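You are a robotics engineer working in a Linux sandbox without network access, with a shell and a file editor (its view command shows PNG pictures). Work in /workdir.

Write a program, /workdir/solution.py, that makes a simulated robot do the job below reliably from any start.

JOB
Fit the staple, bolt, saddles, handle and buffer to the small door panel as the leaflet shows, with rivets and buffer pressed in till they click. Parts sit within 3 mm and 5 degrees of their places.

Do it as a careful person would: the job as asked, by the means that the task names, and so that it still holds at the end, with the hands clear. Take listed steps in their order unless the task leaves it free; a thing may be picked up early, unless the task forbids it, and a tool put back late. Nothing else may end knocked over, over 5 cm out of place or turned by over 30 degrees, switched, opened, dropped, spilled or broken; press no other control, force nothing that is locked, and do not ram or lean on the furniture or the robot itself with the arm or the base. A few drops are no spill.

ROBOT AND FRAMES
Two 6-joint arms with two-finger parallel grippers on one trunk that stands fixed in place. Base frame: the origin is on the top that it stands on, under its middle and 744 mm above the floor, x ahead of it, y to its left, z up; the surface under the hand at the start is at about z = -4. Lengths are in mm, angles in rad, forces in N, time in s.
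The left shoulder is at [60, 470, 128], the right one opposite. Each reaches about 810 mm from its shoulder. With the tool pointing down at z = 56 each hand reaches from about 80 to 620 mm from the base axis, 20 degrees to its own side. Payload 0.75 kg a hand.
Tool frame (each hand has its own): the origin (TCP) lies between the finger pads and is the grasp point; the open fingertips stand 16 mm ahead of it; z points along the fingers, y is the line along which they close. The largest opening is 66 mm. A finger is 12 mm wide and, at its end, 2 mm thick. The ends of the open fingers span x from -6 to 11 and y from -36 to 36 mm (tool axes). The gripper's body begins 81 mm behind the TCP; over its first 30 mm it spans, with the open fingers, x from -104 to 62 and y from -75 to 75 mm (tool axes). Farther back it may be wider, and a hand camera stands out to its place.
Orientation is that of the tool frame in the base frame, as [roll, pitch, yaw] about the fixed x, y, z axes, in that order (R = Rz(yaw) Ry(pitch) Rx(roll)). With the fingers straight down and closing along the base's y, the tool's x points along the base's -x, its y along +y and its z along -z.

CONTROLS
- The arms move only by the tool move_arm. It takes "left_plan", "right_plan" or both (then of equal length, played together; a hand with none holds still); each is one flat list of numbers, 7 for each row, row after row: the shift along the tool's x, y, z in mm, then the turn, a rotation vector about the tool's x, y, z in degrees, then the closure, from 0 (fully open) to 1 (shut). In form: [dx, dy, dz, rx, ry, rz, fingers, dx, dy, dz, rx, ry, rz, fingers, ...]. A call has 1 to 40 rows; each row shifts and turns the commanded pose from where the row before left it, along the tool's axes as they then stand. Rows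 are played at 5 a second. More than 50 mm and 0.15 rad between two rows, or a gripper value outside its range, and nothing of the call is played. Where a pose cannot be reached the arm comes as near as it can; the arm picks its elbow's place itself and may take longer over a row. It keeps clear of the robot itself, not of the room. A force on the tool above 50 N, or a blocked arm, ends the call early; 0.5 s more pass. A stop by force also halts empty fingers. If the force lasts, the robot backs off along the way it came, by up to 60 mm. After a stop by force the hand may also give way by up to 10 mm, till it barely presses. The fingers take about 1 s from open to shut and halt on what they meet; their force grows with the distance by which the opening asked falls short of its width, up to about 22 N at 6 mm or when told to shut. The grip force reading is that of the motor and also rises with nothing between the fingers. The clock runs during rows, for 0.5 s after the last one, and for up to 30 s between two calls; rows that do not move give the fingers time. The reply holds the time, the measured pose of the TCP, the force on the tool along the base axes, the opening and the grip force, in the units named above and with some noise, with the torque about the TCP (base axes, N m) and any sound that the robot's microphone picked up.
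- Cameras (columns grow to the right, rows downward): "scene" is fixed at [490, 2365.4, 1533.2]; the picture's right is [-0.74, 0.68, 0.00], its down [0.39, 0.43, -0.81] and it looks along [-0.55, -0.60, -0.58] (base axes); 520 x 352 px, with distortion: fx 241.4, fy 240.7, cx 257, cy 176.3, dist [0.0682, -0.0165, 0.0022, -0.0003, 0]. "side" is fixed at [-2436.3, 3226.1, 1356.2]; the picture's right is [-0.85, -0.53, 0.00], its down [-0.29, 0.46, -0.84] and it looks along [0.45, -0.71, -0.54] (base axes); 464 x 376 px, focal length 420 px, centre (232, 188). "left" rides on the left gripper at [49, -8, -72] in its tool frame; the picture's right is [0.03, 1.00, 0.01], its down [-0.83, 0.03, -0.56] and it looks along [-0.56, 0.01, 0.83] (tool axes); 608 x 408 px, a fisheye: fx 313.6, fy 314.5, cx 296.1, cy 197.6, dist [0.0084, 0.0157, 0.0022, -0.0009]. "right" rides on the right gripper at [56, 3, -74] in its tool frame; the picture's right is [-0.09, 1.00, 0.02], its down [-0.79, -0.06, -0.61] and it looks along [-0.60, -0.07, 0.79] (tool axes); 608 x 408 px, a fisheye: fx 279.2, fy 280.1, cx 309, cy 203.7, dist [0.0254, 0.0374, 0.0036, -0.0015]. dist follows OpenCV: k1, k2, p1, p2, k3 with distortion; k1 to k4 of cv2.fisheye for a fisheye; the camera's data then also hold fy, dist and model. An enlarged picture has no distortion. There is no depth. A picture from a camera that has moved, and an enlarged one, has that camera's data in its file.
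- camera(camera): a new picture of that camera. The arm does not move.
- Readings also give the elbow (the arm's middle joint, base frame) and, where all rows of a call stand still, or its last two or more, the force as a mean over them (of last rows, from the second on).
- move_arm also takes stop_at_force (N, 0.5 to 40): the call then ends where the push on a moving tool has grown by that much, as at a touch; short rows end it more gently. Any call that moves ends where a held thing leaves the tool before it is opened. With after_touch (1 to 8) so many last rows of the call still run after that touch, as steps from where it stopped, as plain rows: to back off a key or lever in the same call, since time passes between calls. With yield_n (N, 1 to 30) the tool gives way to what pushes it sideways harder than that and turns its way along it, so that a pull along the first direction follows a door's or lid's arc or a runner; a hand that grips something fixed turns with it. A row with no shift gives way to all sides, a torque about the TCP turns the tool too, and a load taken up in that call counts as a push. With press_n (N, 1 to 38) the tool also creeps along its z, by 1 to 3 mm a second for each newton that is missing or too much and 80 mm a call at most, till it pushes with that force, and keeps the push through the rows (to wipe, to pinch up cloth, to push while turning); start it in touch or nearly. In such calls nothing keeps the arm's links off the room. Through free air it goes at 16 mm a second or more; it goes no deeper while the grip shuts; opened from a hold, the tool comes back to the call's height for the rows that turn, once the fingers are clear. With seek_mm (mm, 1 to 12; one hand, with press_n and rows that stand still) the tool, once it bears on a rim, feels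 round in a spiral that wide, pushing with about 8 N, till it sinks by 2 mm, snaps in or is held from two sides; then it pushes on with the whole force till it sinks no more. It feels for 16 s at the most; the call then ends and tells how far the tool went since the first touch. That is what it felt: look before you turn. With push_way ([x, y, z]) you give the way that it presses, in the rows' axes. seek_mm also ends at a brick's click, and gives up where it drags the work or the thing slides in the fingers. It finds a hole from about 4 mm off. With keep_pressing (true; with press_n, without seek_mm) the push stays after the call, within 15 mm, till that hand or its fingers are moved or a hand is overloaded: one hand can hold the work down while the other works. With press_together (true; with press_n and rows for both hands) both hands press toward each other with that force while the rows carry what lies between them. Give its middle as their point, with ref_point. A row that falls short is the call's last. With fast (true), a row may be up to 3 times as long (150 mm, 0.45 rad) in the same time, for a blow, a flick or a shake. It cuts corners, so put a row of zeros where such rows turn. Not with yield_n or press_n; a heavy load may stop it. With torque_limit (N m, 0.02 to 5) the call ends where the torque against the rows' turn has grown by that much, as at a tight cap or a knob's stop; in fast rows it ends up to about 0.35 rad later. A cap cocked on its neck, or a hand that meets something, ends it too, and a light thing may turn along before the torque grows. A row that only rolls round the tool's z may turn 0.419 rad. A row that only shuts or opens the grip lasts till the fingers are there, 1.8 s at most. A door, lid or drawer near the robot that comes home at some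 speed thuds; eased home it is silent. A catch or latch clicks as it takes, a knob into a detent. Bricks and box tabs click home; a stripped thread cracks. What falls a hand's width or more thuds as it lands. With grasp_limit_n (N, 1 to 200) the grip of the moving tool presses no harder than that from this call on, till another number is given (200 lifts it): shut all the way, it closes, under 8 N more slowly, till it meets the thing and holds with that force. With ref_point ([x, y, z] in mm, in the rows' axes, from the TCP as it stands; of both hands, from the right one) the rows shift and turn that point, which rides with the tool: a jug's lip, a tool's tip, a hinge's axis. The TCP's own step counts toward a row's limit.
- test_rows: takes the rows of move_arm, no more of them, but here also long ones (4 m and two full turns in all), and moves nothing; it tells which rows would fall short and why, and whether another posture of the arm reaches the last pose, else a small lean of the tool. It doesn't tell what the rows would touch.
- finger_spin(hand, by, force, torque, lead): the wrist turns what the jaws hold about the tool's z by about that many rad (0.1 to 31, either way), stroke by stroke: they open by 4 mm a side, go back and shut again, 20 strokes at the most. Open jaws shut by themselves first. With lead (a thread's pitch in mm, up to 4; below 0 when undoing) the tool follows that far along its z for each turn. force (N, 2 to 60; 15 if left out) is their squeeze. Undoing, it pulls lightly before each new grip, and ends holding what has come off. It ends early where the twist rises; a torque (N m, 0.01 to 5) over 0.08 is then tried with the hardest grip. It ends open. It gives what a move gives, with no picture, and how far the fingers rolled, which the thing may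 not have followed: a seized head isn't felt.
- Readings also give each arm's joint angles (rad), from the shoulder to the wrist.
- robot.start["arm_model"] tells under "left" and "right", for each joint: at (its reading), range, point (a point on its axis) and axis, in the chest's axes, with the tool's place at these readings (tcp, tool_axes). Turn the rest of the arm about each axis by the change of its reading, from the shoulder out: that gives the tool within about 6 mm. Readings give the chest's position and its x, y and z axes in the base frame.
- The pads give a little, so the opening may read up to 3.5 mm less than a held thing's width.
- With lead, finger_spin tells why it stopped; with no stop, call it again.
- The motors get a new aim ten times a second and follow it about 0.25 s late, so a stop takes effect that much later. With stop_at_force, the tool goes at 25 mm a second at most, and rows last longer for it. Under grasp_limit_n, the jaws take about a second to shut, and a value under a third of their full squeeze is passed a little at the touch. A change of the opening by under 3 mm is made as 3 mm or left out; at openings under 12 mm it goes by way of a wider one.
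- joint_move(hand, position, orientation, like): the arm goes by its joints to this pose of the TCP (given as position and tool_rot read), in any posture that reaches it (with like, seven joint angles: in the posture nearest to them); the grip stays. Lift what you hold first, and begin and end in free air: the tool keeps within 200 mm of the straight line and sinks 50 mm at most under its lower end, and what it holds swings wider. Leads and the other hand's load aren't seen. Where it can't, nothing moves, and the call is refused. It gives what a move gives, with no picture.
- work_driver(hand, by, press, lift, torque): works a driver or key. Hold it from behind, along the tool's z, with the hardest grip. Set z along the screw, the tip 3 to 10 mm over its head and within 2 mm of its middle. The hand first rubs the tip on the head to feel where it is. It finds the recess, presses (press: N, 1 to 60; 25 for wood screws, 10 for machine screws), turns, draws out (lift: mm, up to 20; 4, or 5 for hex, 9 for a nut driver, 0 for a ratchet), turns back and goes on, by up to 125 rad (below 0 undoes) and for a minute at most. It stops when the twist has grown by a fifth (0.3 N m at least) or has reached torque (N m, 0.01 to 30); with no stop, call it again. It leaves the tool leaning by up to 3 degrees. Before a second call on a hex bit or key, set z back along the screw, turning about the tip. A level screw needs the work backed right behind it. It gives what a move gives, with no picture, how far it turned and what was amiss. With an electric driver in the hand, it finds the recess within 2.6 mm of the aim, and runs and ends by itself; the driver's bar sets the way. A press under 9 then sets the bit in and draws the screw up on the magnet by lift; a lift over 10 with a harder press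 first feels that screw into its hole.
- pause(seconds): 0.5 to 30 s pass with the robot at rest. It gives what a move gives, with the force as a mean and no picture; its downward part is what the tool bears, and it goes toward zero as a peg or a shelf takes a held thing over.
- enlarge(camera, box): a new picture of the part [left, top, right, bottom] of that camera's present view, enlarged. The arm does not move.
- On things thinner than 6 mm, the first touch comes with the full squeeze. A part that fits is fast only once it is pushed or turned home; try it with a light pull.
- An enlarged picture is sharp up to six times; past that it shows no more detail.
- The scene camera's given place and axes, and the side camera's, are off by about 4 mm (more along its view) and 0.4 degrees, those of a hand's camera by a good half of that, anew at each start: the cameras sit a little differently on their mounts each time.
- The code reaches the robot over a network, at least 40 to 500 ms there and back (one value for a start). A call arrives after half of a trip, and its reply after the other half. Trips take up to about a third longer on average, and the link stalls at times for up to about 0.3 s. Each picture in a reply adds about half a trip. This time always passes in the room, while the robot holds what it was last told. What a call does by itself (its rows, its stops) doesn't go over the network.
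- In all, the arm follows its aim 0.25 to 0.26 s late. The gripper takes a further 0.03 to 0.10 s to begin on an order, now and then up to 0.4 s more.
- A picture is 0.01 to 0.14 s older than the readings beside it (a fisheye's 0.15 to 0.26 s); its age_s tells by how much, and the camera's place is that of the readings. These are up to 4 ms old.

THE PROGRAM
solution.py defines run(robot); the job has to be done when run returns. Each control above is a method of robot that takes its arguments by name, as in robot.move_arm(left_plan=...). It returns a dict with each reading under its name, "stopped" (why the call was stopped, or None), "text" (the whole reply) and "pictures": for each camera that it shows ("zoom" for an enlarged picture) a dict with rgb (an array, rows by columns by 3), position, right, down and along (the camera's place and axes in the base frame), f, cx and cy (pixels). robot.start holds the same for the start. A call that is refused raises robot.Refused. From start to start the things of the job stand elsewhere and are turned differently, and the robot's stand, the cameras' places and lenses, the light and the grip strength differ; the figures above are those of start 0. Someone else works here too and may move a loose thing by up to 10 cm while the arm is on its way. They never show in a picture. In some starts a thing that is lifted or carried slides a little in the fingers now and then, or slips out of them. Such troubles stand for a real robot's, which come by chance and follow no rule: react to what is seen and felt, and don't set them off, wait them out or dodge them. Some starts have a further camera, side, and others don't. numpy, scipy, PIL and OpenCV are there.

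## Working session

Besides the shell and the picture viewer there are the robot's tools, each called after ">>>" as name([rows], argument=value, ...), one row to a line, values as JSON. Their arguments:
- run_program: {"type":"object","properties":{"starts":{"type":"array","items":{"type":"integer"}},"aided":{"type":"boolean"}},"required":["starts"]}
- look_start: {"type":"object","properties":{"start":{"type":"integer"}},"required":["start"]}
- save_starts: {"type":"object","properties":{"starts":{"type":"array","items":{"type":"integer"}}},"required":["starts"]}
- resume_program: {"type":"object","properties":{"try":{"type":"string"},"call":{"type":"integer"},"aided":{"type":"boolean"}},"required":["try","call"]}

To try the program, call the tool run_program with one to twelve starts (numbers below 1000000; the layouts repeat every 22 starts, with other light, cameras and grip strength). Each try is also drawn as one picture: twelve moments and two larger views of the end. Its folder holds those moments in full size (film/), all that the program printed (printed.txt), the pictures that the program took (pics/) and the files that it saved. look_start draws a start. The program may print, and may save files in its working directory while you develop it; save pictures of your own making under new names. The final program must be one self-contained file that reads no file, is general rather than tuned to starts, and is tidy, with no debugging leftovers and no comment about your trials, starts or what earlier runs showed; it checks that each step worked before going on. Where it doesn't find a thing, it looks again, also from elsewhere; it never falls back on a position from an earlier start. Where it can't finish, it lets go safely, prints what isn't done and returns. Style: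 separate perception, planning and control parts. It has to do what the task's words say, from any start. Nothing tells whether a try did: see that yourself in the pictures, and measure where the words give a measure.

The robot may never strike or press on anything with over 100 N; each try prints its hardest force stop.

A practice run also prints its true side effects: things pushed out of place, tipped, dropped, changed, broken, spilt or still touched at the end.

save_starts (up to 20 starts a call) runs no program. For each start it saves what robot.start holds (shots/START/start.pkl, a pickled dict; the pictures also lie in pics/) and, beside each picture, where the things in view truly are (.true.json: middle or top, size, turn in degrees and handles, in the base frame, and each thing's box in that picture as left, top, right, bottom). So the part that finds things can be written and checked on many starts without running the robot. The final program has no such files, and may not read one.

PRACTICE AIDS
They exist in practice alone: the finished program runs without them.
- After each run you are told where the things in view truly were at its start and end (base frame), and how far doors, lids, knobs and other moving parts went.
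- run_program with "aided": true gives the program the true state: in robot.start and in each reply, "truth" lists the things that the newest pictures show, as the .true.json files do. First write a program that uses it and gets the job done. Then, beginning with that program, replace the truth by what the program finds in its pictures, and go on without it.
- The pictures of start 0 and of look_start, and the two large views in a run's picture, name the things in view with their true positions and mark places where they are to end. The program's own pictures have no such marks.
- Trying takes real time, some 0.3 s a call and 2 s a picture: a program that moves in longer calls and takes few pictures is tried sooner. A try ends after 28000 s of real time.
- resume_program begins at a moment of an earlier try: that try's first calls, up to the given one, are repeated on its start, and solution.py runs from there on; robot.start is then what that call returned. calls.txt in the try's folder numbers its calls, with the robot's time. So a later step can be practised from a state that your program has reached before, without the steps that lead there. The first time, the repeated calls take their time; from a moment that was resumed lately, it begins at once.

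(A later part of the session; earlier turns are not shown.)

```bash
cd /workdir && wc -l src/*.py && cat src/00_head.py src/10_shapes.py
```

```text
   171 src/00_head.py
   268 src/10_shapes.py
   267 src/20_camera.py
   216 src/30_recognition.py
   277 src/40_bench.py
   300 src/50_planning.py
   149 src/60_control.py
   476 src/70_job.py
  2124 total
"""Fits the staple, bolt, saddles, handle, rivets and buffer to the small door panel.

Both arms are first calibrated against the panel's holes. Then the bench is surveyed and the parts
are fitted in the leaflet's order; each one is measured in the hand before it is set down and is
looked at again afterwards. Lengths are in mm, angles in rad, poses are 4 x 4 matrices.
"""
import contextlib
import copy
import itertools
from dataclasses import dataclass
from functools import cached_property

import cv2
import numpy as np
from scipy import ndimage
from scipy.optimize import least_squares
from scipy.spatial import ConvexHull
from scipy.spatial.transform import Rotation

SIDES = ("right", "left")
DEG = np.pi / 180
UP = np.array([0.0, 0.0, 1.0])


class Setback(Exception):
    """A step did not work out; it may be tried again after a new look."""


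# ======================================================================================
# Geometry
# ======================================================================================

def turn(axis, angle):
    """Rotation(s) about the x, y or z axis (0, 1, 2)."""
    angle = np.asarray(angle, float)
    i, j = (axis + 1) % 3, (axis + 2) % 3
    out = np.zeros(angle.shape + (3, 3))
    out[..., axis, axis] = 1
    out[..., i, i] = out[..., j, j] = np.cos(angle)
    out[..., j, i] = np.sin(angle)
    out[..., i, j] = -np.sin(angle)
    return out


def pose(rotation=None, position=(0, 0, 0)):
    rotation = np.eye(3) if rotation is None else rotation
    position = np.asarray(position, float)
    out = np.zeros(np.broadcast_shapes(rotation.shape[:-2], position.shape[:-1]) + (4, 4))
    out[..., :3, :3], out[..., :3, 3], out[..., 3, 3] = rotation, position, 1
    return out


def invert(frame):
    back = np.swapaxes(frame[..., :3, :3], -1, -2)
    return pose(back, -(back @ frame[..., :3, 3:])[..., 0])


def apply(frame, points):
    """Points (one, or rows of them) moved by one pose or by a stack of poses."""
    points = np.asarray(points, float)
    if points.ndim == 1:
        return frame[..., :3, :3] @ points + frame[..., :3, 3]
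    return points @ np.swapaxes(frame[..., :3, :3], -1, -2) + frame[..., None, :3, 3]


def shifted(frame, offset):
    return pose(frame[..., :3, :3], frame[..., :3, 3] + offset)


def from_twist(twist):
    """Pose from a shift and a rotation vector."""
    return pose(Rotation.from_rotvec(twist[3:]).as_matrix(), twist[:3])


def to_twist(frame):
    return np.concatenate([frame[..., :3, 3], Rotation.from_matrix(frame[..., :3, :3]).as_rotvec()], -1)


def nudged(frame, twist, pivot):
    """The pose after a shift and a turn about a pivot, both given in the outer frame."""
    return shifted(from_twist(twist) @ shifted(frame, -pivot), pivot)


def norm(vectors):
    return np.linalg.norm(vectors, axis=-1)


def unit(vectors):
    vectors = np.asarray(vectors, float)
    return vectors / np.maximum(norm(vectors), 1e-9)[..., None]


def angle_between(a, b):
    return np.arccos(np.clip((unit(a) * unit(b)).sum(-1), -1, 1))


def swing(a, b):
    """Rotation vector of the shortest turn that takes direction a to direction b."""
    return unit(np.cross(a, b)) * angle_between(a, b)


def grid(*axes):
    """All combinations of the given values, one array for each."""
    return [values.ravel() for values in np.meshgrid(*axes, indexing="ij")]


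class Kinematics:
    """One six-joint arm with a spherical wrist, elbow up and wrist bent forward."""

    def __init__(self, start, side):
        model = start["arm_model"][side]
        points = np.array(model["point"])
        upper = points[3] - points[1]
        self.sign = np.sign(model["axis"][0][2])
        self.shoulder = points[1] + np.round(start["chest position"])
        self.upper, self.fore = norm(upper), norm(points[5] - points[3])
        self.hand = norm(model["tcp"] - points[5])
        ahead = turn(2, self.sign * model["at"][0])[:, 0]
        self.crank = np.arctan2(upper @ ahead, upper[2]) - model["at"][1]
        limits = np.delete(model["range"], 2, axis=0)
        self.low = np.maximum(limits[:, 0] + 0.08, [-9, -9, self.crank + 0.3, -2.3, 0.3, -9])
        self.high = np.minimum(limits[:, 1] - 0.08, [9, 9, 2.85, 2.3, 2.05, 9])

    def frames(self, q):
        """Elbow, wrist, the six joint axes and the tool's pose."""
        q = np.moveaxis(np.asarray(q, float), -1, 0)
        waist = turn(2, self.sign * q[0])
        fore = waist @ turn(1, q[1] + q[2])
        rolled = fore @ turn(2, self.sign * q[3])
        tool = rolled @ turn(1, q[4]) @ turn(2, self.sign * q[5])
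        elbow = self.shoulder + self.upper * (waist @ turn(1, q[1] + self.crank))[..., 2]
        wrist = elbow + self.fore * fore[..., 2]
        axes = np.stack([self.sign * waist[..., 2], waist[..., 1], waist[..., 1],
                         self.sign * fore[..., 2], rolled[..., 1], self.sign * tool[..., 2]], -2)
        return elbow, wrist, axes, pose(tool, wrist + self.hand * tool[..., 2])

    def forward(self, q):
        return self.frames(q)[3]

    def inverse(self, tool):
        """Joint angles for tool poses; a pose out of reach gives a stretched arm."""
        x, y, z = np.moveaxis(tool[..., :3, 3] - self.hand * tool[..., :3, 2] - self.shoulder, -1, 0)
        cosine = (x * x + y * y + z * z - self.upper ** 2 - self.fore ** 2) / (2 * self.upper * self.fore)
        bend, heading = np.arccos(np.clip(cosine, -1, 1)), np.arctan2(y, x)
        lean = (np.arctan2(np.hypot(x, y), z)
                - np.arctan2(self.fore * np.sin(bend), self.upper + self.fore * np.cos(bend)))
        m = np.swapaxes(turn(2, heading) @ turn(1, lean + bend), -1, -2) @ tool[..., :3, :3]
        return np.stack([self.sign * heading, lean - self.crank, bend + self.crank,
                         self.sign * np.arctan2(m[..., 1, 2], m[..., 0, 2]),
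                         np.arccos(np.clip(m[..., 2, 2], -1, 1)),
                         self.sign * np.arctan2(m[..., 2, 1], -m[..., 2, 0])], -1)

    def slack(self, q):
        """Distance to the nearest joint limit or singular posture; below 0 when beyond it."""
        return np.minimum(q - self.low, self.high - q).min(-1)

    def jacobian(self, q, point):
        """Shift of a point on the tool and turn of the tool, for each joint."""
        elbow, wrist, axes, _ = self.frames(q)
        origins = np.array([self.shoulder, self.shoulder, elbow, wrist, wrist, wrist])
        return np.hstack([np.cross(axes, point - origins), axes]).T

    def gravity(self, q):
        """Torque of the arm's own weight on each joint, in N m."""
        elbow, wrist, _, tool = self.frames(q)
        links = ((2, 7.7, self.shoulder + 0.65 * (elbow - self.shoulder)),
                 (3, 12.5, (elbow + wrist) / 2), (6, 9.5, wrist + 120 * tool[:3, 2]))
        torque = np.zeros(6)
        for joints, weight, centre in links:
            torque[:joints] -= weight * self.jacobian(q, centre)[2, :joints] / 1000
        return torque
# ======================================================================================
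# The things of the job, at size factor 1, and the hand. Shapes are lists of convex pieces.
# ======================================================================================

def ring(radius, z=0.0):
    angle = np.arange(24) * 15 * DEG
    return np.column_stack([radius * np.cos(angle), radius * np.sin(angle), np.full(24, z)])


def lathe(*profile):
    return np.vstack([ring(radius, z) for radius, z in profile])


def rounded(x0, x1, y0, y1, z, corner):
    centres = [(x1 - corner, y1 - corner), (x0 + corner, y1 - corner),
               (x0 + corner, y0 + corner), (x1 - corner, y0 + corner)]
    return np.vstack([ring(corner, z)[np.arange(6 * k, 6 * k + 7, 2) % 24] + [x, y, 0]
                      for k, (x, y) in enumerate(centres)])


def block(xs, ys, zs):
    return np.column_stack(grid(xs, ys, zs)).astype(float)


def chain(sections):
    return [np.vstack(pair) for pair in zip(sections, sections[1:])]


def mirrored(pieces):
    return pieces + [piece * [-1, 1, 1] for piece in pieces]


# Panel frame: on its top face, in the middle of the left saddle, x along the bolt.
PANEL_HOLES = np.array([[36, -52, 0], [84, -52, 0], [0, 23, 0], [0, -23, 0], [111, 23, 0], [111, -23, 0],
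                        [-83, 19, 0], [-83, -89, 0], [107, -105, 0]], float)
PANEL_PIPS = np.vstack([block((24.3, 95.7), -52, 0), block((39, 81), (-66.7, -37.3), 0),
                        block((0, 111), (-35.7, 35.7), 0), block((-13.7, 13.7, 97.3, 124.7), (-21, 21), 0),
                        block(-83, (-101.7, 31.7), 0), block((-96.7, -69.3), (-87, 17), 0)])
# Loops round its three screws, and short stretches of its edges.
PANEL_MARKS = ([ring(3.2) + [140, y, 0] for y in (-120, -45, 50)]
               + [block((x, x + 3), y, 0) for x in range(-145, 155, 29) for y in (-135, 65)]
               + [block(x, (y, y + 3), 0) for x in (-155, 158) for y in range(-125, 60, 29)])
PANEL_MIDDLE = np.array([6.0, -35.0, 0.0])
PANEL_TOP = 30.0
PANEL_IN_JIG = ([block((-155, 158), (-135, 65), (-30, 0)), block((-170, 163), (-151, 81), (-30, -22))]
                + [block(xs, (-146, 76), (-30, -8)) for xs in ((-166, -112), (95, 163))])

# Tool frame: the middle of the fingertips' edge, and the sections of a shut finger.
FINGERTIP = np.array([3.3, 0.0, 16.5])
FINGER = [block((-1.7, 8.3), (0, 1.5), 16.5), block((-23.5, 19.5), (5, 23.5), -35),
          block((-30, 28.5), (6, 25), -50), block((-28, 25), (6, 25), -60)]


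def studded(*spans):
    """Points all over a box, under 20 mm apart."""
    return block(*(np.linspace(low, high, int((high - low) / 20) + 2) for low, high in spans))


# The gripper's rail, its two cameras and the wrist.
HAND = np.vstack([studded((-20, 19), (-75, 75), (-98, -70)), studded((44, 63), (-19, 19), (-95, -70)),
                  studded((-112, -40), (-24, 24), (-135, -88)), lathe(*((35, z) for z in range(-225, -110, 22)))[::3]])
# Base frame: two points on the axis of the mast that stands between the arms.
MAST = np.array([[7.0, 0, 60], [-190, 0, 750]])


def finger_points(narrowest, widest):
    """Points on the fingers at all openings between two widths."""
    cuts = []
    for depth in (0, 4, 9, 16, 25, 36, 51, 66):
        xs = np.linspace(-1.7 - 0.42 * depth, 8.3 + max(0.215 * depth, 0.6 * depth - 20), 3 + min(depth // 9, 3))
        ys = np.linspace(narrowest / 2 + 0.1 * depth, widest / 2 + min(1.5 + 0.43 * depth, 25), 3)
        cuts.append(block(xs, np.append(ys, -ys), FINGERTIP[2] - depth))
    return np.vstack(cuts)


def hand_pieces(width):
    fingers = [(piece + [0, width / 2, 0]) * [1, sign, 1] for piece in chain(FINGER) for sign in (-1, 1)]
    return fingers, [HAND[ConvexHull(HAND).vertices]]


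@dataclass(eq=False)
class Grip:
    """One way to hold a part: the tool's pose in the part's frame. Not every grip can seat it."""
    tool: np.ndarray
    width: float
    opening: float
    cost: float
    seats: bool

    @cached_property
    def fingers(self):
        return finger_points(self.width + 5, self.opening)

    def likeness(self, other):
        return np.exp(-4 * ((self.tool - other.tool)[:3, :3] ** 2).sum())

    def fits(self, width):
        """Whether shut fingers read as if they held the part in this way; their pads give."""
        return max(self.width - 5, 0.2 * self.width) < width < self.width + 2


def grips(point, depth, headings, leans, width, openings, cost=0.0, seats=True, rolls=(0,)):
    """Grips on a lying part, with a point of it between the fingers at some depth behind their tips."""
    return [(np.array(point), depth, turn(2, heading * DEG) @ turn(0, -roll * DEG) @ turn(1, np.pi - lean * DEG),
             width, opening, cost + 8 / opening + abs(roll) / 8, seats)
            for heading, lean, roll, opening in itertools.product(headings, leans, rolls, openings)]


def awkward_grips(head, head_width, middle, length, depth):
    """Grips that get a pin out of a corner: askew on its head, or end to end."""
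    leans = np.arange(-45, 46, 15)
    found = grips((0, 0, head), depth, (0, 180), leans, head_width, (12, 7), 0.5, False)
    found += grips((0, 0, head), depth, (-14, 14, 166, 194), leans, head_width, (10,), 4, False)
    for skew in (-15, 0, 15):
        found += grips((0, -skew / 7.5, middle), depth - 0.5, (90 + skew, 270 + skew), leans[1:-1], length, (7,),
                       6 + abs(skew) / 10, False)
    return found


class Kind:
    """A kind of part at the size that it has here.

    Its outline is made by solids, by sheets (thin plates of which only the nearer face shows)
    and by the rims of holes. Sheets and rims are given by their top loop. The entry is the height
    over its seat at which a part begins to be guided into it. Pins (rivets and the buffer) lie on
    their side, are gripped with the fingertips on the table and are let go while they stand proud.
    Upsets are the other faces that it may rest on, and the spare grips take it up from those.
    The reach is how far from the shoulder an arm still lifts it with ease.
    """
    PLATE = 2.0

    def __init__(self, name, colour, scale, holds, solids, sheets=(), rims=(), turns=2, lean=0.0, entry=2.2,
                 proud=0.0, reach=650.0, upsets=(), spare=()):
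        self.name, self.colour, self.scale, self.turns, self.entry = name, colour, scale, turns, scale * entry
        self.solids, self.sheets, self.rims = ([scale * piece for piece in group] for group in (solids, sheets, rims))
        self.pieces = [np.vstack([top, top - self.PLATE * scale * UP]) for top in self.sheets] + self.solids
        self.points = np.vstack(self.pieces + self.rims)
        self.middle = (self.points.min(0) + self.points.max(0)) / 2
        self.radius = norm(self.points - self.middle).max()
        self.symmetries = pose(turn(2, np.arange(turns) * 2 * np.pi / turns))
        self.is_pin, self.proud, self.reach = lean > 0, proud, reach
        self.lying = turn(1, lean * DEG)
        self.faces = [self.lying] + [turn(axis, angle * DEG) for axis, angle in upsets]
        self.grips = [Grip(pose(self.lying.T @ rotation, scale * point) @ pose(None, depth * UP - FINGERTIP),
                           scale * width, scale * width + opening, *rest)
                      for point, depth, rotation, width, opening, *rest in [*holds, *spare]]
        for grip in self.grips[:len(holds) * self.is_pin]:
            tips = apply(self.resting(self.lying, np.zeros(3)) @ grip.tool, grip.fingers)
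            grip.tool = shifted(grip.tool, -tips[:, 2].min() * self.lying[2])

    @cached_property
    def probes(self):
        return np.vstack([studded(*zip(piece.min(0), piece.max(0))) for piece in self.pieces])

    @cached_property
    def seated(self):
        """What shows of the part when it is in its seat."""
        return Kind(self.name, self.colour, self.scale, [], [self.solids[0] / self.scale]) if self.is_pin else self

    def aligned(self, frame, reference):
        """Of the poses that look like this one, the nearest to a reference."""
        between = frame[:3, :3].T @ reference[:3, :3]
        angle = np.arctan2(between[1, 0] - between[0, 1], between[0, 0] + between[1, 1])
        notch = 2 * np.pi / self.turns
        return frame @ pose(turn(2, angle if self.is_pin else notch * round(angle / notch)))

    def rolled_level(self, frame):
        """The same pose; that of a lying pin is rolled about its axis till its y axis is level."""
        rolls = self.is_pin and abs(frame[2, 2]) < 0.87
        return frame @ pose(turn(2, rolls * np.arctan2(-frame[2, 1], -frame[2, 0])))

    def distance(self, frame, reference):
        """How far any point of the part is from where it would be in a reference pose."""
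        return norm(apply(self.aligned(frame, reference), self.points) - apply(reference, self.points)).max()

    def resting(self, rotation, spot):
        """Pose(s) of the part with these rotations, its middle over a spot on a level surface."""
        lowest = (self.points @ rotation[..., 2, :, None]).min((-1, -2))
        return pose(rotation, spot - rotation @ self.middle * [1, 1, 0] - lowest[..., None] * UP)


def catalogue(scale):
    """The kinds of parts by name. A pin's origin is under its head, the bolt's on its axis."""
    leans, all_round = np.arange(-40, 41, 10), np.arange(0, 360, 20)
    quarter, half = np.linspace(0, np.pi / 2, 5), np.linspace(0, np.pi, 13)
    along_x = turn(1, np.pi / 2).T

    eye = np.vstack([block((-1.5, 1.5), (-11, 11), 2)]
                    + [block((-1.5, 1.5), 11 * np.cos(a), 15 + 11 * np.sin(a)) for a in half])
    staple = Kind("staple", "steel", scale,
                  grips((0, 0, 15), 8, (90, 270), leans, 3, (16,)) + grips((0, 0, 14), 6, (0, 180), leans, 22, (12,), 1.5),
                  [eye], [rounded(-33, 33, -12, 12, 2, 5)], mirrored([ring(2.8, 2) + [24, 0, 0]]),
                  upsets=((0, 94), (1, 143)),
                  spare=(grips((0, 0, 16), 5, (90, 270), (-85, -60, 60, 85), 3, (16,), 3, False)
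                         + grips((0, 0, 3), 4, (0, 180), all_round, 24, (12,), 4, False)))

    arch = [[(7.7, 0), (9.2, 2)], [(5.7, 3), (7.7, 4)]] + [[(r * np.cos(a), 6.1 + r * np.sin(a)) for r in (5.7, 7.7)]
                                                           for a in quarter]
    saddle = Kind("saddle", "steel", scale, grips((0, 0, 5.5), 2.3, (90, 270), (-20, -10, 0, 10, 20), 15.4, (12,)),
                  mirrored(chain([np.vstack([block(x, (-11, 11), z) for x, z in cut]) for cut in arch])),
                  mirrored([np.maximum(rounded(0, 33, -11, 11, 2, 3), [8.5, -11, 0])]),
                  mirrored([ring(2.8, 2) + [23, 0, 0]]), entry=8, upsets=((0, 90), (1, 159)),
                  spare=(grips((0, 0, 9), 2, (90, 270), (-65, -50, 50, 65), 15.4, (12,), 3, False)
                         + grips((0, 0, 6), 4, (0, 180), all_round, 22, (12,), 4, False)))

    tube = ([ring(4.4, 2) + [37, 0, 0]] + [(ring(4.4) + [11, 0, 0]) @ turn(1, a) + [26, 0, 20] for a in quarter]
            + [ring(4.4) @ along_x + [0, 0, 31]])
    foot = np.vstack([rounded(29, 64, -11, 11, z, 5) for z in (0, 2)])
    handle = Kind("handle", "black", scale, grips((0, 0, 31), 9, (0, 180), leans, 8.8, (16,), rolls=(-25, 0, 25)),
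                  mirrored([foot, lathe((7, 2), (4.4, 6)) + [37, 0, 0]] + chain(tube)),
                  rims=mirrored([ring(2.8, 2) + [54, 0, 0]]), upsets=((0, 103),),
                  spare=(grips((0, 0, 31), 2.5, (0, 180), (0,), 8.8, (8,), 4, False, (-100, -85, 85, 100))
                         + [grip for x in (-37, 37)
                            for grip in grips((x, 0, 13), 3, (90, 270), (-75, -62, -55, 55, 62, 75), 8.8, (9,), 3, False)]))

    hasp = np.vstack([block((-15, 15), (-5, -71), 0.8), block((-10, 10), -81, 0.8)])
    slot = np.vstack([ring(2.75, 0.8) - [0, 41, 0], block((-2.75, 2.75), -65.4, 0.8)])
    bolt = Kind("bolt", "steel", scale,
                [grip for y in (-15, -23, -31) for grip in grips((0, y, 0), 3.7, (90, 270), leans, 30, (14, 8), -y / 8 - 1.8)]
                + [grip for x in (-27, 27) for grip in grips((x, 0, 0), 4.5, (0, 180), leans, 10, (14,), 4)],
                [lathe((4.4, -94.7), (5, -94.1), (5, 104.7), (4.4, 105.3)) @ along_x,
                 lathe((6.2, -16), (6.2, 16)) @ along_x, block((-10, 10), (-81, -79), (-6.3, -1.2))],
                [hasp], [slot], turns=1, entry=21, reach=605)

    rivet = Kind("rivet", "brass", scale,
                 grips((0, 0, 1.75), 3.3, (0,), (-39, -34, -29, -24), 11, (12, 7))
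                 + grips((0, 0, -10), 3.2, (0, 180), (0,), 5, (7,), 4, False, (-20, 0, 20))
                 + awkward_grips(1.75, 11, -6.1, 21.8, 4.3),
                 [lathe((5.5, 0), (5.5, 3.5), (4.2, 4.8)), lathe((2.5, 0), (2.5, -15), (1.1, -17))],
                 turns=36, lean=78.6, entry=17, proud=5.3, upsets=((1, 180),),
                 spare=(grips((0, 0, -7), 3, (0, 180), all_round, 5, (10,), 8, False)
                        + grips((0, 0, 1.75), 1.8, (0,), (-89, -79, -69), 11, (7,), 8, False)
                        + grips((0, 0, 1.75), 1.8, (180,), (69, 79, 89), 11, (7,), 8, False)))
    buffer = Kind("buffer", "red", scale,
                  grips((0, 0, 6), 5, (0,), (-40, -35), 18, (12, 7)) + awkward_grips(5, 18, 2, 22, 5),
                  [lathe((9, 0), (9, 10), (7, 13)), lathe((3.5, 0), (3.5, -7.45), (2.2, -9))],
                  turns=36, lean=90, entry=9, proud=2.2, upsets=((1, 180), (1, 53)),
                  spare=grips((0, 0, 4), 3, (0, 180), all_round, 18, (10,), 8, False))
    return {kind.name: kind for kind in (staple, saddle, handle, bolt, rivet, buffer)}


def furniture(scale):
    """The rivet rack and the bolt's stand, which are screwed to the bench."""
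    holes = np.vstack([block((-60, -30, 0, 30), (-16, 16), 16), block((-73, 73), (-25, 25), 16)])
    rack = Kind("rack", "wood", scale, [], [block((-78, 78), (-30, 30), (0, 16))],
                rims=[ring(2.8) + hole for hole in holes] + [ring(3.8) + [62, 0, 16]])
    cleats = mirrored([block((37, 58), (30, 42), (0, 16))]) + [block((-16, 16), (-37.5, -29.5), (0, 16))]
    stand = Kind("stand", "wood", scale, [], [block((-65, 65), (-54, 54), (0, 6))] + cleats,
                 rims=[ring(3) + screw for screw in block((-60, 60), (-49, 49), 6)] + [cleat[1::2] for cleat in cleats])
    return rack, stand


@dataclass(eq=False)
class Seat:
    """The place of one part, in the panel's frame."""
    name: str
    position: tuple
    yaw: float = 0.0


def rivet_seats(*holes):
    return [Seat("rivet", PANEL_HOLES[hole] + Kind.PLATE * UP) for hole in holes]


STEPS = ([Seat("staple", (60, -52, 0))], rivet_seats(0, 1), [Seat("bolt", (60, 0, 6.2))],
         [Seat("saddle", (x, 0, 0), np.pi / 2) for x in (0, 111)], rivet_seats(2, 3), rivet_seats(4, 5),
         [Seat("handle", (-83, -35, 0), np.pi / 2)], rivet_seats(6, 7), [Seat("buffer", PANEL_HOLES[8])])
SEATS = [seat for step in STEPS for seat in step]
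```

```bash
cd /workdir && cat src/20_camera.py src/30_recognition.py
```

```text
# ======================================================================================
# Perception: pictures and calibration
# ======================================================================================

class Photo:
    """An enlarged picture of a hand's camera, with the arm's readings at that time."""

    def __init__(self, picture, side, q, width, calibration):
        self.rgb, self.f = picture["rgb"], picture["f"]
        self.centre = np.array([picture["cx"], picture["cy"]]) - 0.5
        self.side, self.q, self.width = side, q, width
        self.edge_maps = {}
        self.locate(calibration)

    def locate(self, calibration):
        self.tool = calibration.tool(self.side, self.q)
        self.camera = self.tool @ calibration.mount(self.side)
        self.eye = self.camera[:3, 3]

    def correct(self, offset):
        self.tool, self.camera, self.eye = shifted(self.tool, offset), shifted(self.camera, offset), self.eye + offset

    def without(self, pieces, frame, margin):
        """The same photo with a shape, and so many mm round it, masked."""
        photo = copy.copy(self)
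        outside = cv2.distanceTransform(1 - self.cover(pieces, frame), cv2.DIST_L2, 3)
        photo.hidden, photo.edge_maps = self.hidden | (outside <= margin * self.density(frame[:3, 3])), {}
        return photo

    def project(self, points):
        local = (points - self.eye) @ self.camera[:3, :3]
        return self.centre + self.f * local[..., :2] / np.maximum(local[..., 2:], 1.0)

    def cast(self, pixels, height):
        """Where the rays through these pixels meet a level plane."""
        flat = (np.asarray(pixels, float) - self.centre) / self.f
        rays = np.concatenate([flat, np.ones(flat.shape[:-1] + (1,))], -1) @ self.camera[:3, :3].T
        return self.eye + rays * ((height - self.eye[2]) / np.minimum(rays[..., 2], -1e-3))[..., None]

    def inside(self, pixels, border=2):
        return ((pixels > border) & (pixels < np.array(self.rgb.shape[1::-1]) - 1 - border)).all(-1)

    def density(self, point):
        """Pixels per mm at a point."""
        return self.f / max((point - self.eye) @ self.camera[:3, 2], 1.0)

    def sample(self, image, pixels):
        cells = np.clip(np.round(pixels), 0, np.array(image.shape[1::-1]) - 1).astype(int)
        return image[cells[..., 1], cells[..., 0]]

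    def shows(self, points):
        pixels = self.project(points)
        return self.inside(pixels) & (self.sample(self.hidden, pixels) == 0)

    def cover(self, pieces, frame):
        """Mask of the pixels that a shape covers."""
        mask = np.zeros(self.rgb.shape[:2], np.uint8)
        for piece in pieces:
            pixels = np.clip(self.project(apply(frame, piece)), -9000, 9000)
            cv2.fillConvexPoly(mask, cv2.convexHull(np.round(pixels).astype(np.int32)), 1)
        return mask

    @cached_property
    def hidden(self):
        """Mask of the hand's own fingers."""
        return cv2.dilate(self.cover(hand_pieces(self.width)[0], self.tool), disc(3 + self.f / 130))

    @cached_property
    def tone(self):
        return cv2.GaussianBlur(self.rgb.astype(np.float32), (0, 0), 0.8)

    @cached_property
    def grain(self):
        """Strength of the edges that the camera's noise alone makes."""
        tone = (self.tone[:-4:8] + self.tone[2:-2:8] + self.tone[4::8]) / 3
        return 0.1 + np.median(norm(tone[:, 4:-2] - tone[:, 2:-4] - (tone[:, 6:] - tone[:, :-6]) / 3))

    def streaks(self, shrink):
        """For eight directions, how clear an edge across it passes near each pixel of a shrunk picture."""
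        if shrink not in self.edge_maps:
            small = cv2.resize(self.tone, None, fx=1 / shrink, fy=1 / shrink, interpolation=cv2.INTER_AREA)
            small = np.log(small + 20)
            small = 2.5 * small - 1.5 * small.mean(2, keepdims=True)
            slope = (cv2.Sobel(small, -1, 1, 0) + 1j * cv2.Sobel(small, -1, 0, 1)) / 8
            doubled = (slope ** 2).sum(2)
            clear, heading = abs(doubled) / (abs(doubled) + 0.06 ** 2), np.angle(doubled)
            maps = np.array([cv2.dilate(clear * np.exp(3 * np.cos(heading - k * np.pi / 4) - 3), np.ones((3, 3)))
                             for k in range(8)])
            hidden = cv2.resize(self.hidden, small.shape[1::-1], interpolation=cv2.INTER_NEAREST) > 0
            maps[:, [0, -1]] = maps[:, :, [0, -1]] = maps[:, hidden] = 0.25
            self.edge_maps[shrink] = maps
        return self.edge_maps[shrink]


def disc(radius):
    return cv2.getStructuringElement(cv2.MORPH_ELLIPSE, (2 * int(radius) + 1,) * 2)


def stated_camera(picture):
    axes = np.array([picture["right"], picture["down"], picture["along"]]).T
    return pose(Rotation.from_matrix(axes).as_matrix(), picture["position"])


def stated_tool(reply, side):
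    return pose(Rotation.from_euler("xyz", reply[side + "_tool_rot"]).as_matrix(), reply[side + "_position"])


def dark_dots(photo, darkness=0.5):
    """Centres of the small dark spots that lie on an even background: holes and screw heads."""
    grey = cv2.GaussianBlur(photo.rgb.astype(np.float32).mean(2), (0, 0), 0.6)
    ground = cv2.morphologyEx(cv2.GaussianBlur(grey, (0, 0), 1.5), cv2.MORPH_CLOSE, np.ones((41, 41)))
    count, labels, stats, _ = cv2.connectedComponentsWithStats((grey < darkness * ground).astype(np.uint8))
    dots = []
    for label in range(1, count):
        x, y, w, h, area = stats[label]
        corners = np.array([[x, y], [x + w, y + h]])
        if area < max(8, 0.5 * w * h) or max(w, h) > 3 * min(w, h) or not photo.inside(corners, 5).all():
            continue
        window = np.s_[y - 4:y + h + 4, x - 4:x + w + 4]
        patch, core = grey[window], (labels[window] == label).astype(np.uint8)
        near = cv2.dilate(core, np.ones((5, 5))) > 0
        ring = patch[(cv2.dilate(core, np.ones((7, 7))) > 0) & ~near]
        bright, dark = np.median(ring), patch[core > 0].min()
        if ring.std() > 0.16 * bright or dark > (darkness + 0.1) * bright:
            continue
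        weight = np.clip(((bright - patch) / (bright - dark) - 0.2) / 0.4, 0, 1) * near
        dots.append(np.array(ndimage.center_of_mass(weight))[::-1] + [x - 4, y - 4])
    return np.reshape(dots, (-1, 2))


def match_pattern(points, pattern, tolerance, stretch):
    """Finds a flat pattern among points, at any turn and within a stretch of its size.

    Gives the indices of the matched pattern points and of their partners.
    """
    seen, model = points[:, :2] @ [1, 1j], pattern[:, :2] @ [1, 1j]
    best, nothing = 0.0, np.zeros(0, int)
    found = nothing, nothing
    first, second = np.nonzero(~np.eye(len(seen), dtype=bool))
    for a, b in itertools.combinations(range(len(model)), 2):
        ratio = (seen[first] - seen[second]) / (model[a] - model[b])
        keep = abs(abs(ratio) - 1) < stretch
        if not keep.any():
            continue
        laid = seen[first[keep], None] + ratio[keep, None] * (model - model[a])
        gaps = abs(laid[:, :, None] - seen)
        score = np.clip(1 - (gaps.min(2) / tolerance) ** 2, 0, 1).sum(1)
        if score.max() > best:
            best, gap = score.max(), gaps[score.argmax()]
            hit = np.nonzero(gap.min(1) < tolerance)[0]
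            found = hit, gap.argmin(1)[hit]
    return found


def lay_pattern(pattern, points):
    """Level pose and size factor that lay a flat pattern on its points."""
    seen, model = points[:, :2] @ [1, 1j], pattern[:, :2] @ [1, 1j]
    ratio, origin = np.polyfit(model, seen, 1)
    return pose(turn(2, np.angle(ratio)), [origin.real, origin.imag, points[:, 2].mean()]), abs(ratio)


class Calibration:
    """Where the tools and cameras truly are, and the panel's pose and size, from views of its holes."""

    # Spread of each arm's errors: joint zeros, base shift, base tilt, camera shift, camera turn, flex.
    ARM_SPREAD = np.array([.025, .01, .01, .05, .05, .05, 3, 3, 3, .008, .008,
                           2.5, 2.5, 4, .004, .004, .003, .002, .002])
    # Spread of the panel's x, y, z, yaw and size factor about their first estimate.
    PANEL_SPREAD = np.array([50, 50, 30, 0.2, 0.1])

    def __init__(self, start):
        self.arms = {side: Kinematics(start, side) for side in SIDES}
        self.mounts = {side: invert(stated_tool(start, side)) @ stated_camera(start["pictures"][side])
                       for side in SIDES}
        self.errors = {side: np.zeros(len(self.ARM_SPREAD)) for side in SIDES}
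        self.placing = None
        self.sightings = []

    @property
    def panel(self):
        return pose(turn(2, self.placing[3]), self.placing[:3])

    @property
    def scale(self):
        return self.placing[4]

    @property
    def holes(self):
        return apply(self.panel, PANEL_HOLES * self.scale)

    def base(self, side):
        error = self.errors[side]
        return nudged(pose(), np.append(error[6:11], 0), self.arms[side].shoulder)

    def mount(self, side):
        return self.mounts[side] @ from_twist(self.errors[side][11:17])

    def offsets(self, side, q):
        error = self.errors[side]
        offsets = np.zeros_like(q) + error[:6]
        offsets[..., 1] += error[17] * (np.sin(q[..., 1]) + 0.6 * np.sin(q[..., 1] + q[..., 2]))
        offsets[..., 2] += error[18] * np.sin(q[..., 1] + q[..., 2])
        return offsets

    def tool(self, side, q):
        """True tool pose(s) at these joint readings."""
        return self.base(side) @ self.arms[side].forward(q + self.offsets(side, q))

    def joints(self, side, tool):
        """Joint readings at which the tool truly has these pose(s)."""
        q = self.arms[side].inverse(invert(self.base(side)) @ tool)
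        return q - self.offsets(side, q)

    def views(self, side):
        return sum(photo.side == side for photo, _, _ in self.sightings)

    def learn(self, photo):
        """Takes in the panel's holes that a photo shows; tells whether there were enough."""
        dots = dark_dots(photo)
        if len(dots) < 4:
            return False
        if self.views(photo.side) < 3:
            scale, height = (1.0, PANEL_TOP - 5) if self.placing is None else (self.scale, self.placing[2])
            spots = photo.cast(dots, height)
            holes, partners = match_pattern(spots, PANEL_HOLES * scale, 13, 0.2)
            if len(holes) < 6:
                return False
            _, flat = cv2.findHomography(PANEL_HOLES[holes, :2], dots[partners], cv2.RANSAC, 1.0)
            holes, partners = holes[flat[:, 0] > 0], partners[flat[:, 0] > 0]
            if len(holes) < 6:
                return False
            if self.placing is None:
                frame, _ = lay_pattern(PANEL_HOLES[holes], spots[partners])
                self.placing = np.array([*frame[:3, 3], to_twist(frame)[5], 1.0])
        else:
            gaps = norm(self.holes[:, None] - photo.cast(dots, self.placing[2]))
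            holes = np.nonzero(gaps.min(1) < 9)[0]
            partners = gaps.argmin(1)[holes]
            if len(holes) < 4:
                return False
        self.sightings.append((photo, holes, dots[partners]))
        self._solve()
        return True

    def _solve(self):
        """Adjusts all errors at once. Each view's own reading noise is allowed for by weighting."""
        first = self.placing.copy()
        weights = []
        for photo, holes, _ in self.sightings:
            points = self.holes[holes]
            noise = [(photo.project(apply(nudged(pose(), step, photo.eye), points)) - photo.project(points)).ravel()
                     for step in np.diag([0.13] * 3 + [4e-4] * 3)]
            spread = np.transpose(noise) @ noise + 0.15 ** 2 * np.eye(2 * len(holes))
            weights.append(np.linalg.inv(np.linalg.cholesky(spread)))

        def residuals(x):
            self.placing = first + x[:5] * self.PANEL_SPREAD
            self.errors = dict(zip(SIDES, x[5:].reshape(2, -1) * self.ARM_SPREAD))
            parts, points = [x], self.holes
            for (photo, holes, pixels), weight in zip(self.sightings, weights):
                photo.locate(self)
                parts.append(weight @ (photo.project(points[holes]) - pixels).ravel())
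            return np.concatenate(parts)

        x = np.concatenate([np.zeros(5)] + [self.errors[side] / self.ARM_SPREAD for side in SIDES])
        x = least_squares(residuals, x, method="lm", max_nfev=6 * len(x)).x
        residuals(least_squares(residuals, x, loss="soft_l1", f_scale=3, max_nfev=4).x)
# ======================================================================================
# Perception: finding parts by colour and fitting their outlines to edges
# ======================================================================================

@dataclass(eq=False)
class Sighting:
    """A part as one or more photos show it. Support is the share of its outline that lies on edges."""
    kind: Kind
    pose: np.ndarray
    support: float
    shown: float

    @property
    def middle(self):
        return apply(self.pose, self.kind.middle)


def outline(photo, kind, frame, count):
    """Points on the visible outline of a part, their pixels and normals, and the share that is in view."""
    below = apply(invert(frame), photo.eye)[2] < 0
    loops = [loop - below * kind.PLATE * kind.scale * UP for loop in kind.sheets + kind.rims]
    shapes = kind.solids + loops
    corners = apply(frame, np.vstack(shapes))
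    pixels = np.clip(photo.project(corners), -9000, 9000).astype(np.float32)
    firsts = np.cumsum([0] + [len(shape) for shape in shapes])
    hulls = [cv2.convexHull(pixels[a:b], returnPoints=False)[:, 0] + a for a, b in zip(firsts, firsts[1:])]
    body = np.zeros(photo.rgb.shape[:2], np.uint8)
    for hull in hulls[:len(kind.pieces)]:
        cv2.fillConvexPoly(body, np.round(16 * pixels[hull]).astype(np.int32), 1, shift=4)
    tails, heads = np.concatenate(hulls), np.concatenate([np.append(hull[1:], hull[0]) for hull in hulls])
    strokes = pixels[heads] - pixels[tails]
    run = np.append(0, np.cumsum(norm(strokes) + 1e-6))
    share, stroke = np.modf(np.interp((np.arange(3 * count) + 0.5) * run[-1] / (3 * count), run, range(len(run))))
    stroke = stroke.astype(int)
    points = corners[tails[stroke]] + share[:, None] * (corners[heads] - corners[tails])[stroke]
    normals, pixels = unit(strokes[stroke, ::-1] * [1, -1]), photo.project(points)
    free = (photo.sample(body, pixels + 1.7 * normals) == 0) | (tails[stroke] >= firsts[len(kind.pieces)])
    inside = photo.inside(pixels, 5)
    seen = np.nonzero(free & inside & (photo.sample(photo.hidden, pixels) == 0))[0]
    shown = inside.mean() * len(seen) / max((free & inside).sum(), 1)
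    seen = seen[np.linspace(0, len(seen) - 1, min(count, len(seen))).astype(int)]
    return points[seen], pixels[seen], normals[seen], shown


def edges_across(photo, pixels, normals, reach):
    """Offsets and strengths (0 to 1) of the clearest edges on short lines across an outline."""
    steps = np.arange(-reach - 4, reach + 5)
    lines = (pixels[:, None] + normals[:, None] * steps[:, None]).astype(np.float32)
    along = (normals[:, None, ::-1] * [1, -1]).astype(np.float32)
    tones = sum(cv2.remap(photo.tone, lines + k * along, None, cv2.INTER_LINEAR, borderMode=cv2.BORDER_REPLICATE)
                for k in (-2, 0, 2)) / 3
    jump = norm(tones[:, 4:-2] - tones[:, 2:-4] - (tones[:, 6:] - tones[:, :-6]) / 3)
    before, here, after = jump[:, :-2], jump[:, 1:-1], jump[:, 2:]
    peaks = here * ((here > before) & (here >= after))
    offsets = steps[4:-4] + (peaks > 0) * 0.5 * (before - after) / np.minimum(before + after - 2 * here, -1e-6)
    best = np.argsort(-peaks, 1)[:, :4]
    peaks, offsets = np.take_along_axis(peaks, best, 1), np.take_along_axis(offsets, best, 1)
    return offsets, peaks ** 2 / (peaks ** 2 + (4 * photo.grain) ** 2 + 0.1 * peaks[:, :1] ** 2)


def refine(photos, kind, guess, spread, slack=1.5, expected=None, pivot=None, axes=np.eye(3)):
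    """Draws a part's pose onto the edges in the photos, from up to about twice the slack (mm) away.

    The spread tells how far it may shift along, and turn about, the axes through the pivot.
    """
    expected = guess if expected is None else expected
    pivot = apply(expected, kind.middle) if pivot is None else pivot
    stiffness = np.kron(np.eye(2), axes.T) / np.array(spread)[:, None]
    frame = guess
    for tolerance in np.geomspace(slack, 0.1, 12):
        strayed = stiffness @ to_twist(shifted(frame, -pivot) @ invert(shifted(expected, -pivot)))
        rows, gaps, support, shown = [stiffness], [-strayed], [], []
        for photo in photos:
            points, pixels, normals, share = outline(photo, kind, frame, 160)
            if len(points) < 12:
                continue
            width = np.clip(tolerance * photo.density(pivot), 0.9, 20)
            offsets, strengths = edges_across(photo, pixels, normals, int(3 * width) + 2)
            weights = strengths * np.exp(-0.5 * (offsets / width) ** 2)
            total = weights.sum(1)
            trust = np.sqrt(total / (total + 0.2) * 60 * share / len(points)) / width
            pull = np.column_stack([photo.f * normals, ((photo.centre - pixels) * normals).sum(1)])
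            pull = pull @ photo.camera[:3, :3].T / ((points - photo.eye) @ photo.camera[:3, 2])[:, None]
            rows.append(trust[:, None] * np.hstack([pull, np.cross(points - pivot, pull)]))
            gaps.append(trust * (weights * offsets).sum(1) / (total + 1e-9))
            support.append(weights.max(1).mean())
            shown.append(share)
        if not shown:
            return Sighting(kind, guess, 0.0, 0.0)
        frame = nudged(frame, np.linalg.lstsq(np.vstack(rows), np.concatenate(gaps), rcond=None)[0], pivot)
    return Sighting(kind, frame, np.average(support, weights=shown), max(shown))


def best_guesses(photo, kind, frames, shifts, step, count):
    """Of all the poses, each with all the shifts, those whose outline runs along most edges."""
    shrink = max(1, round(step * photo.density(frames[0, :3, 3]) / 2))
    streaks = photo.streaks(shrink)
    moves = (shifts @ photo.camera[:3, :3]).astype(np.float32)

    def score(points, bins, moves):
        local = points[:, None] + moves
        scaled = local[..., :2] * (np.float32(photo.f / shrink) / np.maximum(local[..., 2:], 1))
        cells = np.clip(scaled + np.float32((photo.centre + 0.5) / shrink), 0, streaks.shape[1] - 1).astype(int)
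        return streaks[bins[:, None], cells[..., 1], cells[..., 0]].mean(0)

    guesses = []
    for frame in frames:
        points, _, normals, shown = outline(photo, kind, frame, 72)
        if len(points) < 24:
            continue
        points = apply(invert(photo.camera), points).astype(np.float32)
        bins = np.round(np.arctan2(normals[:, 1], normals[:, 0]) * 8 / np.pi).astype(int) % 8
        likely = np.argsort(-score(points[::4], bins[::4], moves))[:40]
        scores = score(points, bins, moves[likely]) * min(1, 0.4 + shown)
        guesses.append((scores.max(), shifted(frame, shifts[likely[scores.argmax()]])))
    return sorted(guesses, key=lambda guess: -guess[0])[:count]


def guess_lying(photo, kind, face, spot, reach, count=4):
    """Likely poses of a part that lies on a face, within reach of a spot on a level surface."""
    step = np.clip(kind.radius / 25, 1.0, 3.0)
    around = np.pi if kind.turns == 2 and face is kind.lying else 2 * np.pi
    rotations = turn(2, np.arange(0, around, 2.2 * step / kind.radius)) @ face
    span = np.arange(-reach, reach + step, 1.2 * step)
    shifts = block(span, span, 0)
    return best_guesses(photo, kind, kind.resting(rotations, spot), shifts[norm(shifts) <= reach], step, count)


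def find_anyhow(photos, kind, point):
    """The part near a point, in whatever attitude and at whatever height, from two close photos."""
    step = np.clip(kind.radius / 22, 1.0, 3.5)
    count = 3000 if kind.turns < 3 else 500
    rotations = Rotation.random(count, random_state=0).as_matrix()
    tilts = Rotation.from_rotvec(np.random.default_rng(0).normal(0, 0.13, (count, 3))).as_matrix()
    faces = np.array(kind.faces)[np.arange(count) % len(kind.faces)]
    rotations = np.vstack([rotations, turn(2, np.linspace(0, 2 * np.pi, count)) @ tilts @ faces])
    span = np.arange(-7, 7.1) * 1.3 * step
    across = block(span, span, 0) @ photos[0].camera[:3, :3].T
    guesses = []
    for score, frame in best_guesses(photos[0], kind, pose(rotations, point - rotations @ kind.middle), across, step, 150):
        along = np.arange(-30, 30, step)[:, None] * unit(apply(frame, kind.middle) - photos[0].eye)
        guesses += [(score + more, guess) for more, guess in best_guesses(photos[1], kind, frame[None], along, step, 1)]
    sightings = []
    for _, guess in sorted(guesses, key=lambda guess: -guess[0])[:20]:
        seen = refine(photos, kind, guess, (10, 10, 10, 0.3, 0.3, 0.3), 1.3 * step)
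        seen.support = np.mean([refine([photo], kind, seen.pose, (1, 1, 1, 0.01, 0.01, 0.01), 0.7).support
                                for photo in photos])
        sightings.append(seen)
    return max(sightings, key=lambda seen: seen.support * min(1, 0.4 + seen.shown), default=None)


def find_held(photos, kind, held):
    """The part in the hand that took the first photo. It may have slid, turned or rolled between the pads."""
    tool = photos[0].tool
    axes, pivot = tool[:3, :3], apply(tool, FINGERTIP - 4 * UP)
    step = np.clip(kind.radius / 40, 0.7, 1.5)
    span = np.arange(-9, 9.1, step)
    best = refine(photos, kind, tool @ held, (1, 0.7, 1, 0.012, 0.06, 0.012), 1.2, pivot=pivot, axes=axes)
    for axis, shifts, roll, margin in ((1, block(span, 0, span), 0.012, 0.05), (0, block(0, span, span), 0.06, 0.1)):
        frames = np.array([nudged(tool @ held, np.append(np.zeros(3), angle * DEG * axes[:, axis]), pivot)
                           for angle in range(-48, 49, 4)])
        sightings = [refine(photos, kind, guess, (1, 0.7, 1, roll, 0.06, 0.012), 1.2, pivot=pivot, axes=axes)
                     for _, guess in best_guesses(photos[0], kind, frames, shifts @ axes.T, step, 3)]
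        best = max((seen for seen in sightings if seen.support > best.support + margin),
                   key=lambda seen: seen.support, default=best)
    askew = refine(photos, kind, best.pose, (5, 5, 5, 0.2, 0.2, 0.2), 2.5)
    return askew if askew.support > best.support + 0.15 and len(photos) > 1 else best


def lying_spread(kind):
    """How far a lying part may be off a guess; the long bolt may rest aslant on something."""
    return (20, 20, 8, 0.2, 0.1, 0.3) if kind.name == "bolt" else (20, 20, 0.5, 0.02, 0.02, 0.5)


def tint(rgb, table):
    """For each material, how clearly (above 0) colours differ from the table's in its way."""
    red, green, blue = np.moveaxis(np.log((rgb + 8) / (table + 8)), -1, 0)
    yellow = (red + green) / 2 - blue + np.maximum(green - 0.15, 0) - 0.05
    return {"steel": np.minimum(blue - red - 0.13, blue - 0.1),
            "black": np.minimum(blue - red - 0.13, -red - 0.4),
            "red": red - green - 0.25,
            "brass": np.minimum(yellow, green - red + 0.3 + np.maximum(green - blue - 0.2, 0))}


def certainty(photo, seen, table):
    """Support of a sighting, raised or lowered by how clearly it has its material's colour."""
    cover = photo.cover(seen.kind.pieces, seen.pose)
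    border = cv2.dilate(cover, disc(3 * min(photo.density(seen.middle), 8))) - cover
    inner, outer = (photo.tone[(mask > 0) & (photo.hidden == 0)] for mask in (cover, border))
    if not len(inner) or not len(outer):
        return 0.0
    grounds = [table, np.median(outer, 0)] if seen.kind.colour == "brass" else [table]
    clarity = min(np.percentile(tint(inner, ground)[seen.kind.colour], 55) for ground in grounds)
    return seen.support + min(clarity, 0.25) - 0.3 * (clarity < 0)


def coloured_spots(photo, table, density):
    """Pixels in the middle of part-sized patches of each material's colour."""
    tints, spots = tint(photo.tone, table), []
    for colour in ("steel", "black", "red"):
        mask = ((tints[colour] > 0) & (photo.hidden == 0)).astype(np.uint8)
        mask = cv2.morphologyEx(mask, cv2.MORPH_CLOSE, disc(1.5 * density))
        wide = cv2.distanceTransform(mask, cv2.DIST_L2, 3) > 22 * density
        mask &= cv2.distanceTransform((~wide).astype(np.uint8), cv2.DIST_L2, 3) > 33 * density
        mask = cv2.morphologyEx(mask, cv2.MORPH_OPEN, disc(2.2 * density))
        mask = cv2.morphologyEx(mask, cv2.MORPH_CLOSE, disc(7 * density))
        _, _, stats, centres = cv2.connectedComponentsWithStats(mask)
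        spots += [(colour, centre) for centre, area in zip(centres[1:], stats[1:, 4])
                  if area > (80 if colour == "red" else 250) * density ** 2]
    ground = cv2.medianBlur(photo.rgb, 2 * int(15 * density) + 1).astype(np.float32)
    shine = np.clip(np.minimum(tints["brass"], tint(photo.tone, ground)["brass"]), 0, 0.3) * (photo.hidden == 0)
    shine = cv2.GaussianBlur(shine, (0, 0), 5 * density) * (5 * density) ** 2
    xx, xy, yy = (cv2.Sobel(shine, -1, 2 - k, k) / 4 for k in range(3))
    bump = -(xx + yy) / 2 - 1.2 * np.hypot((xx - yy) / 2, xy)
    rows, columns = np.nonzero((bump > 0.002) & (bump == cv2.dilate(bump, disc(9 * density))))
    return spots + [("brass", np.array([columns[k], rows[k]], float)) for k in np.argsort(-bump[rows, columns])]
```

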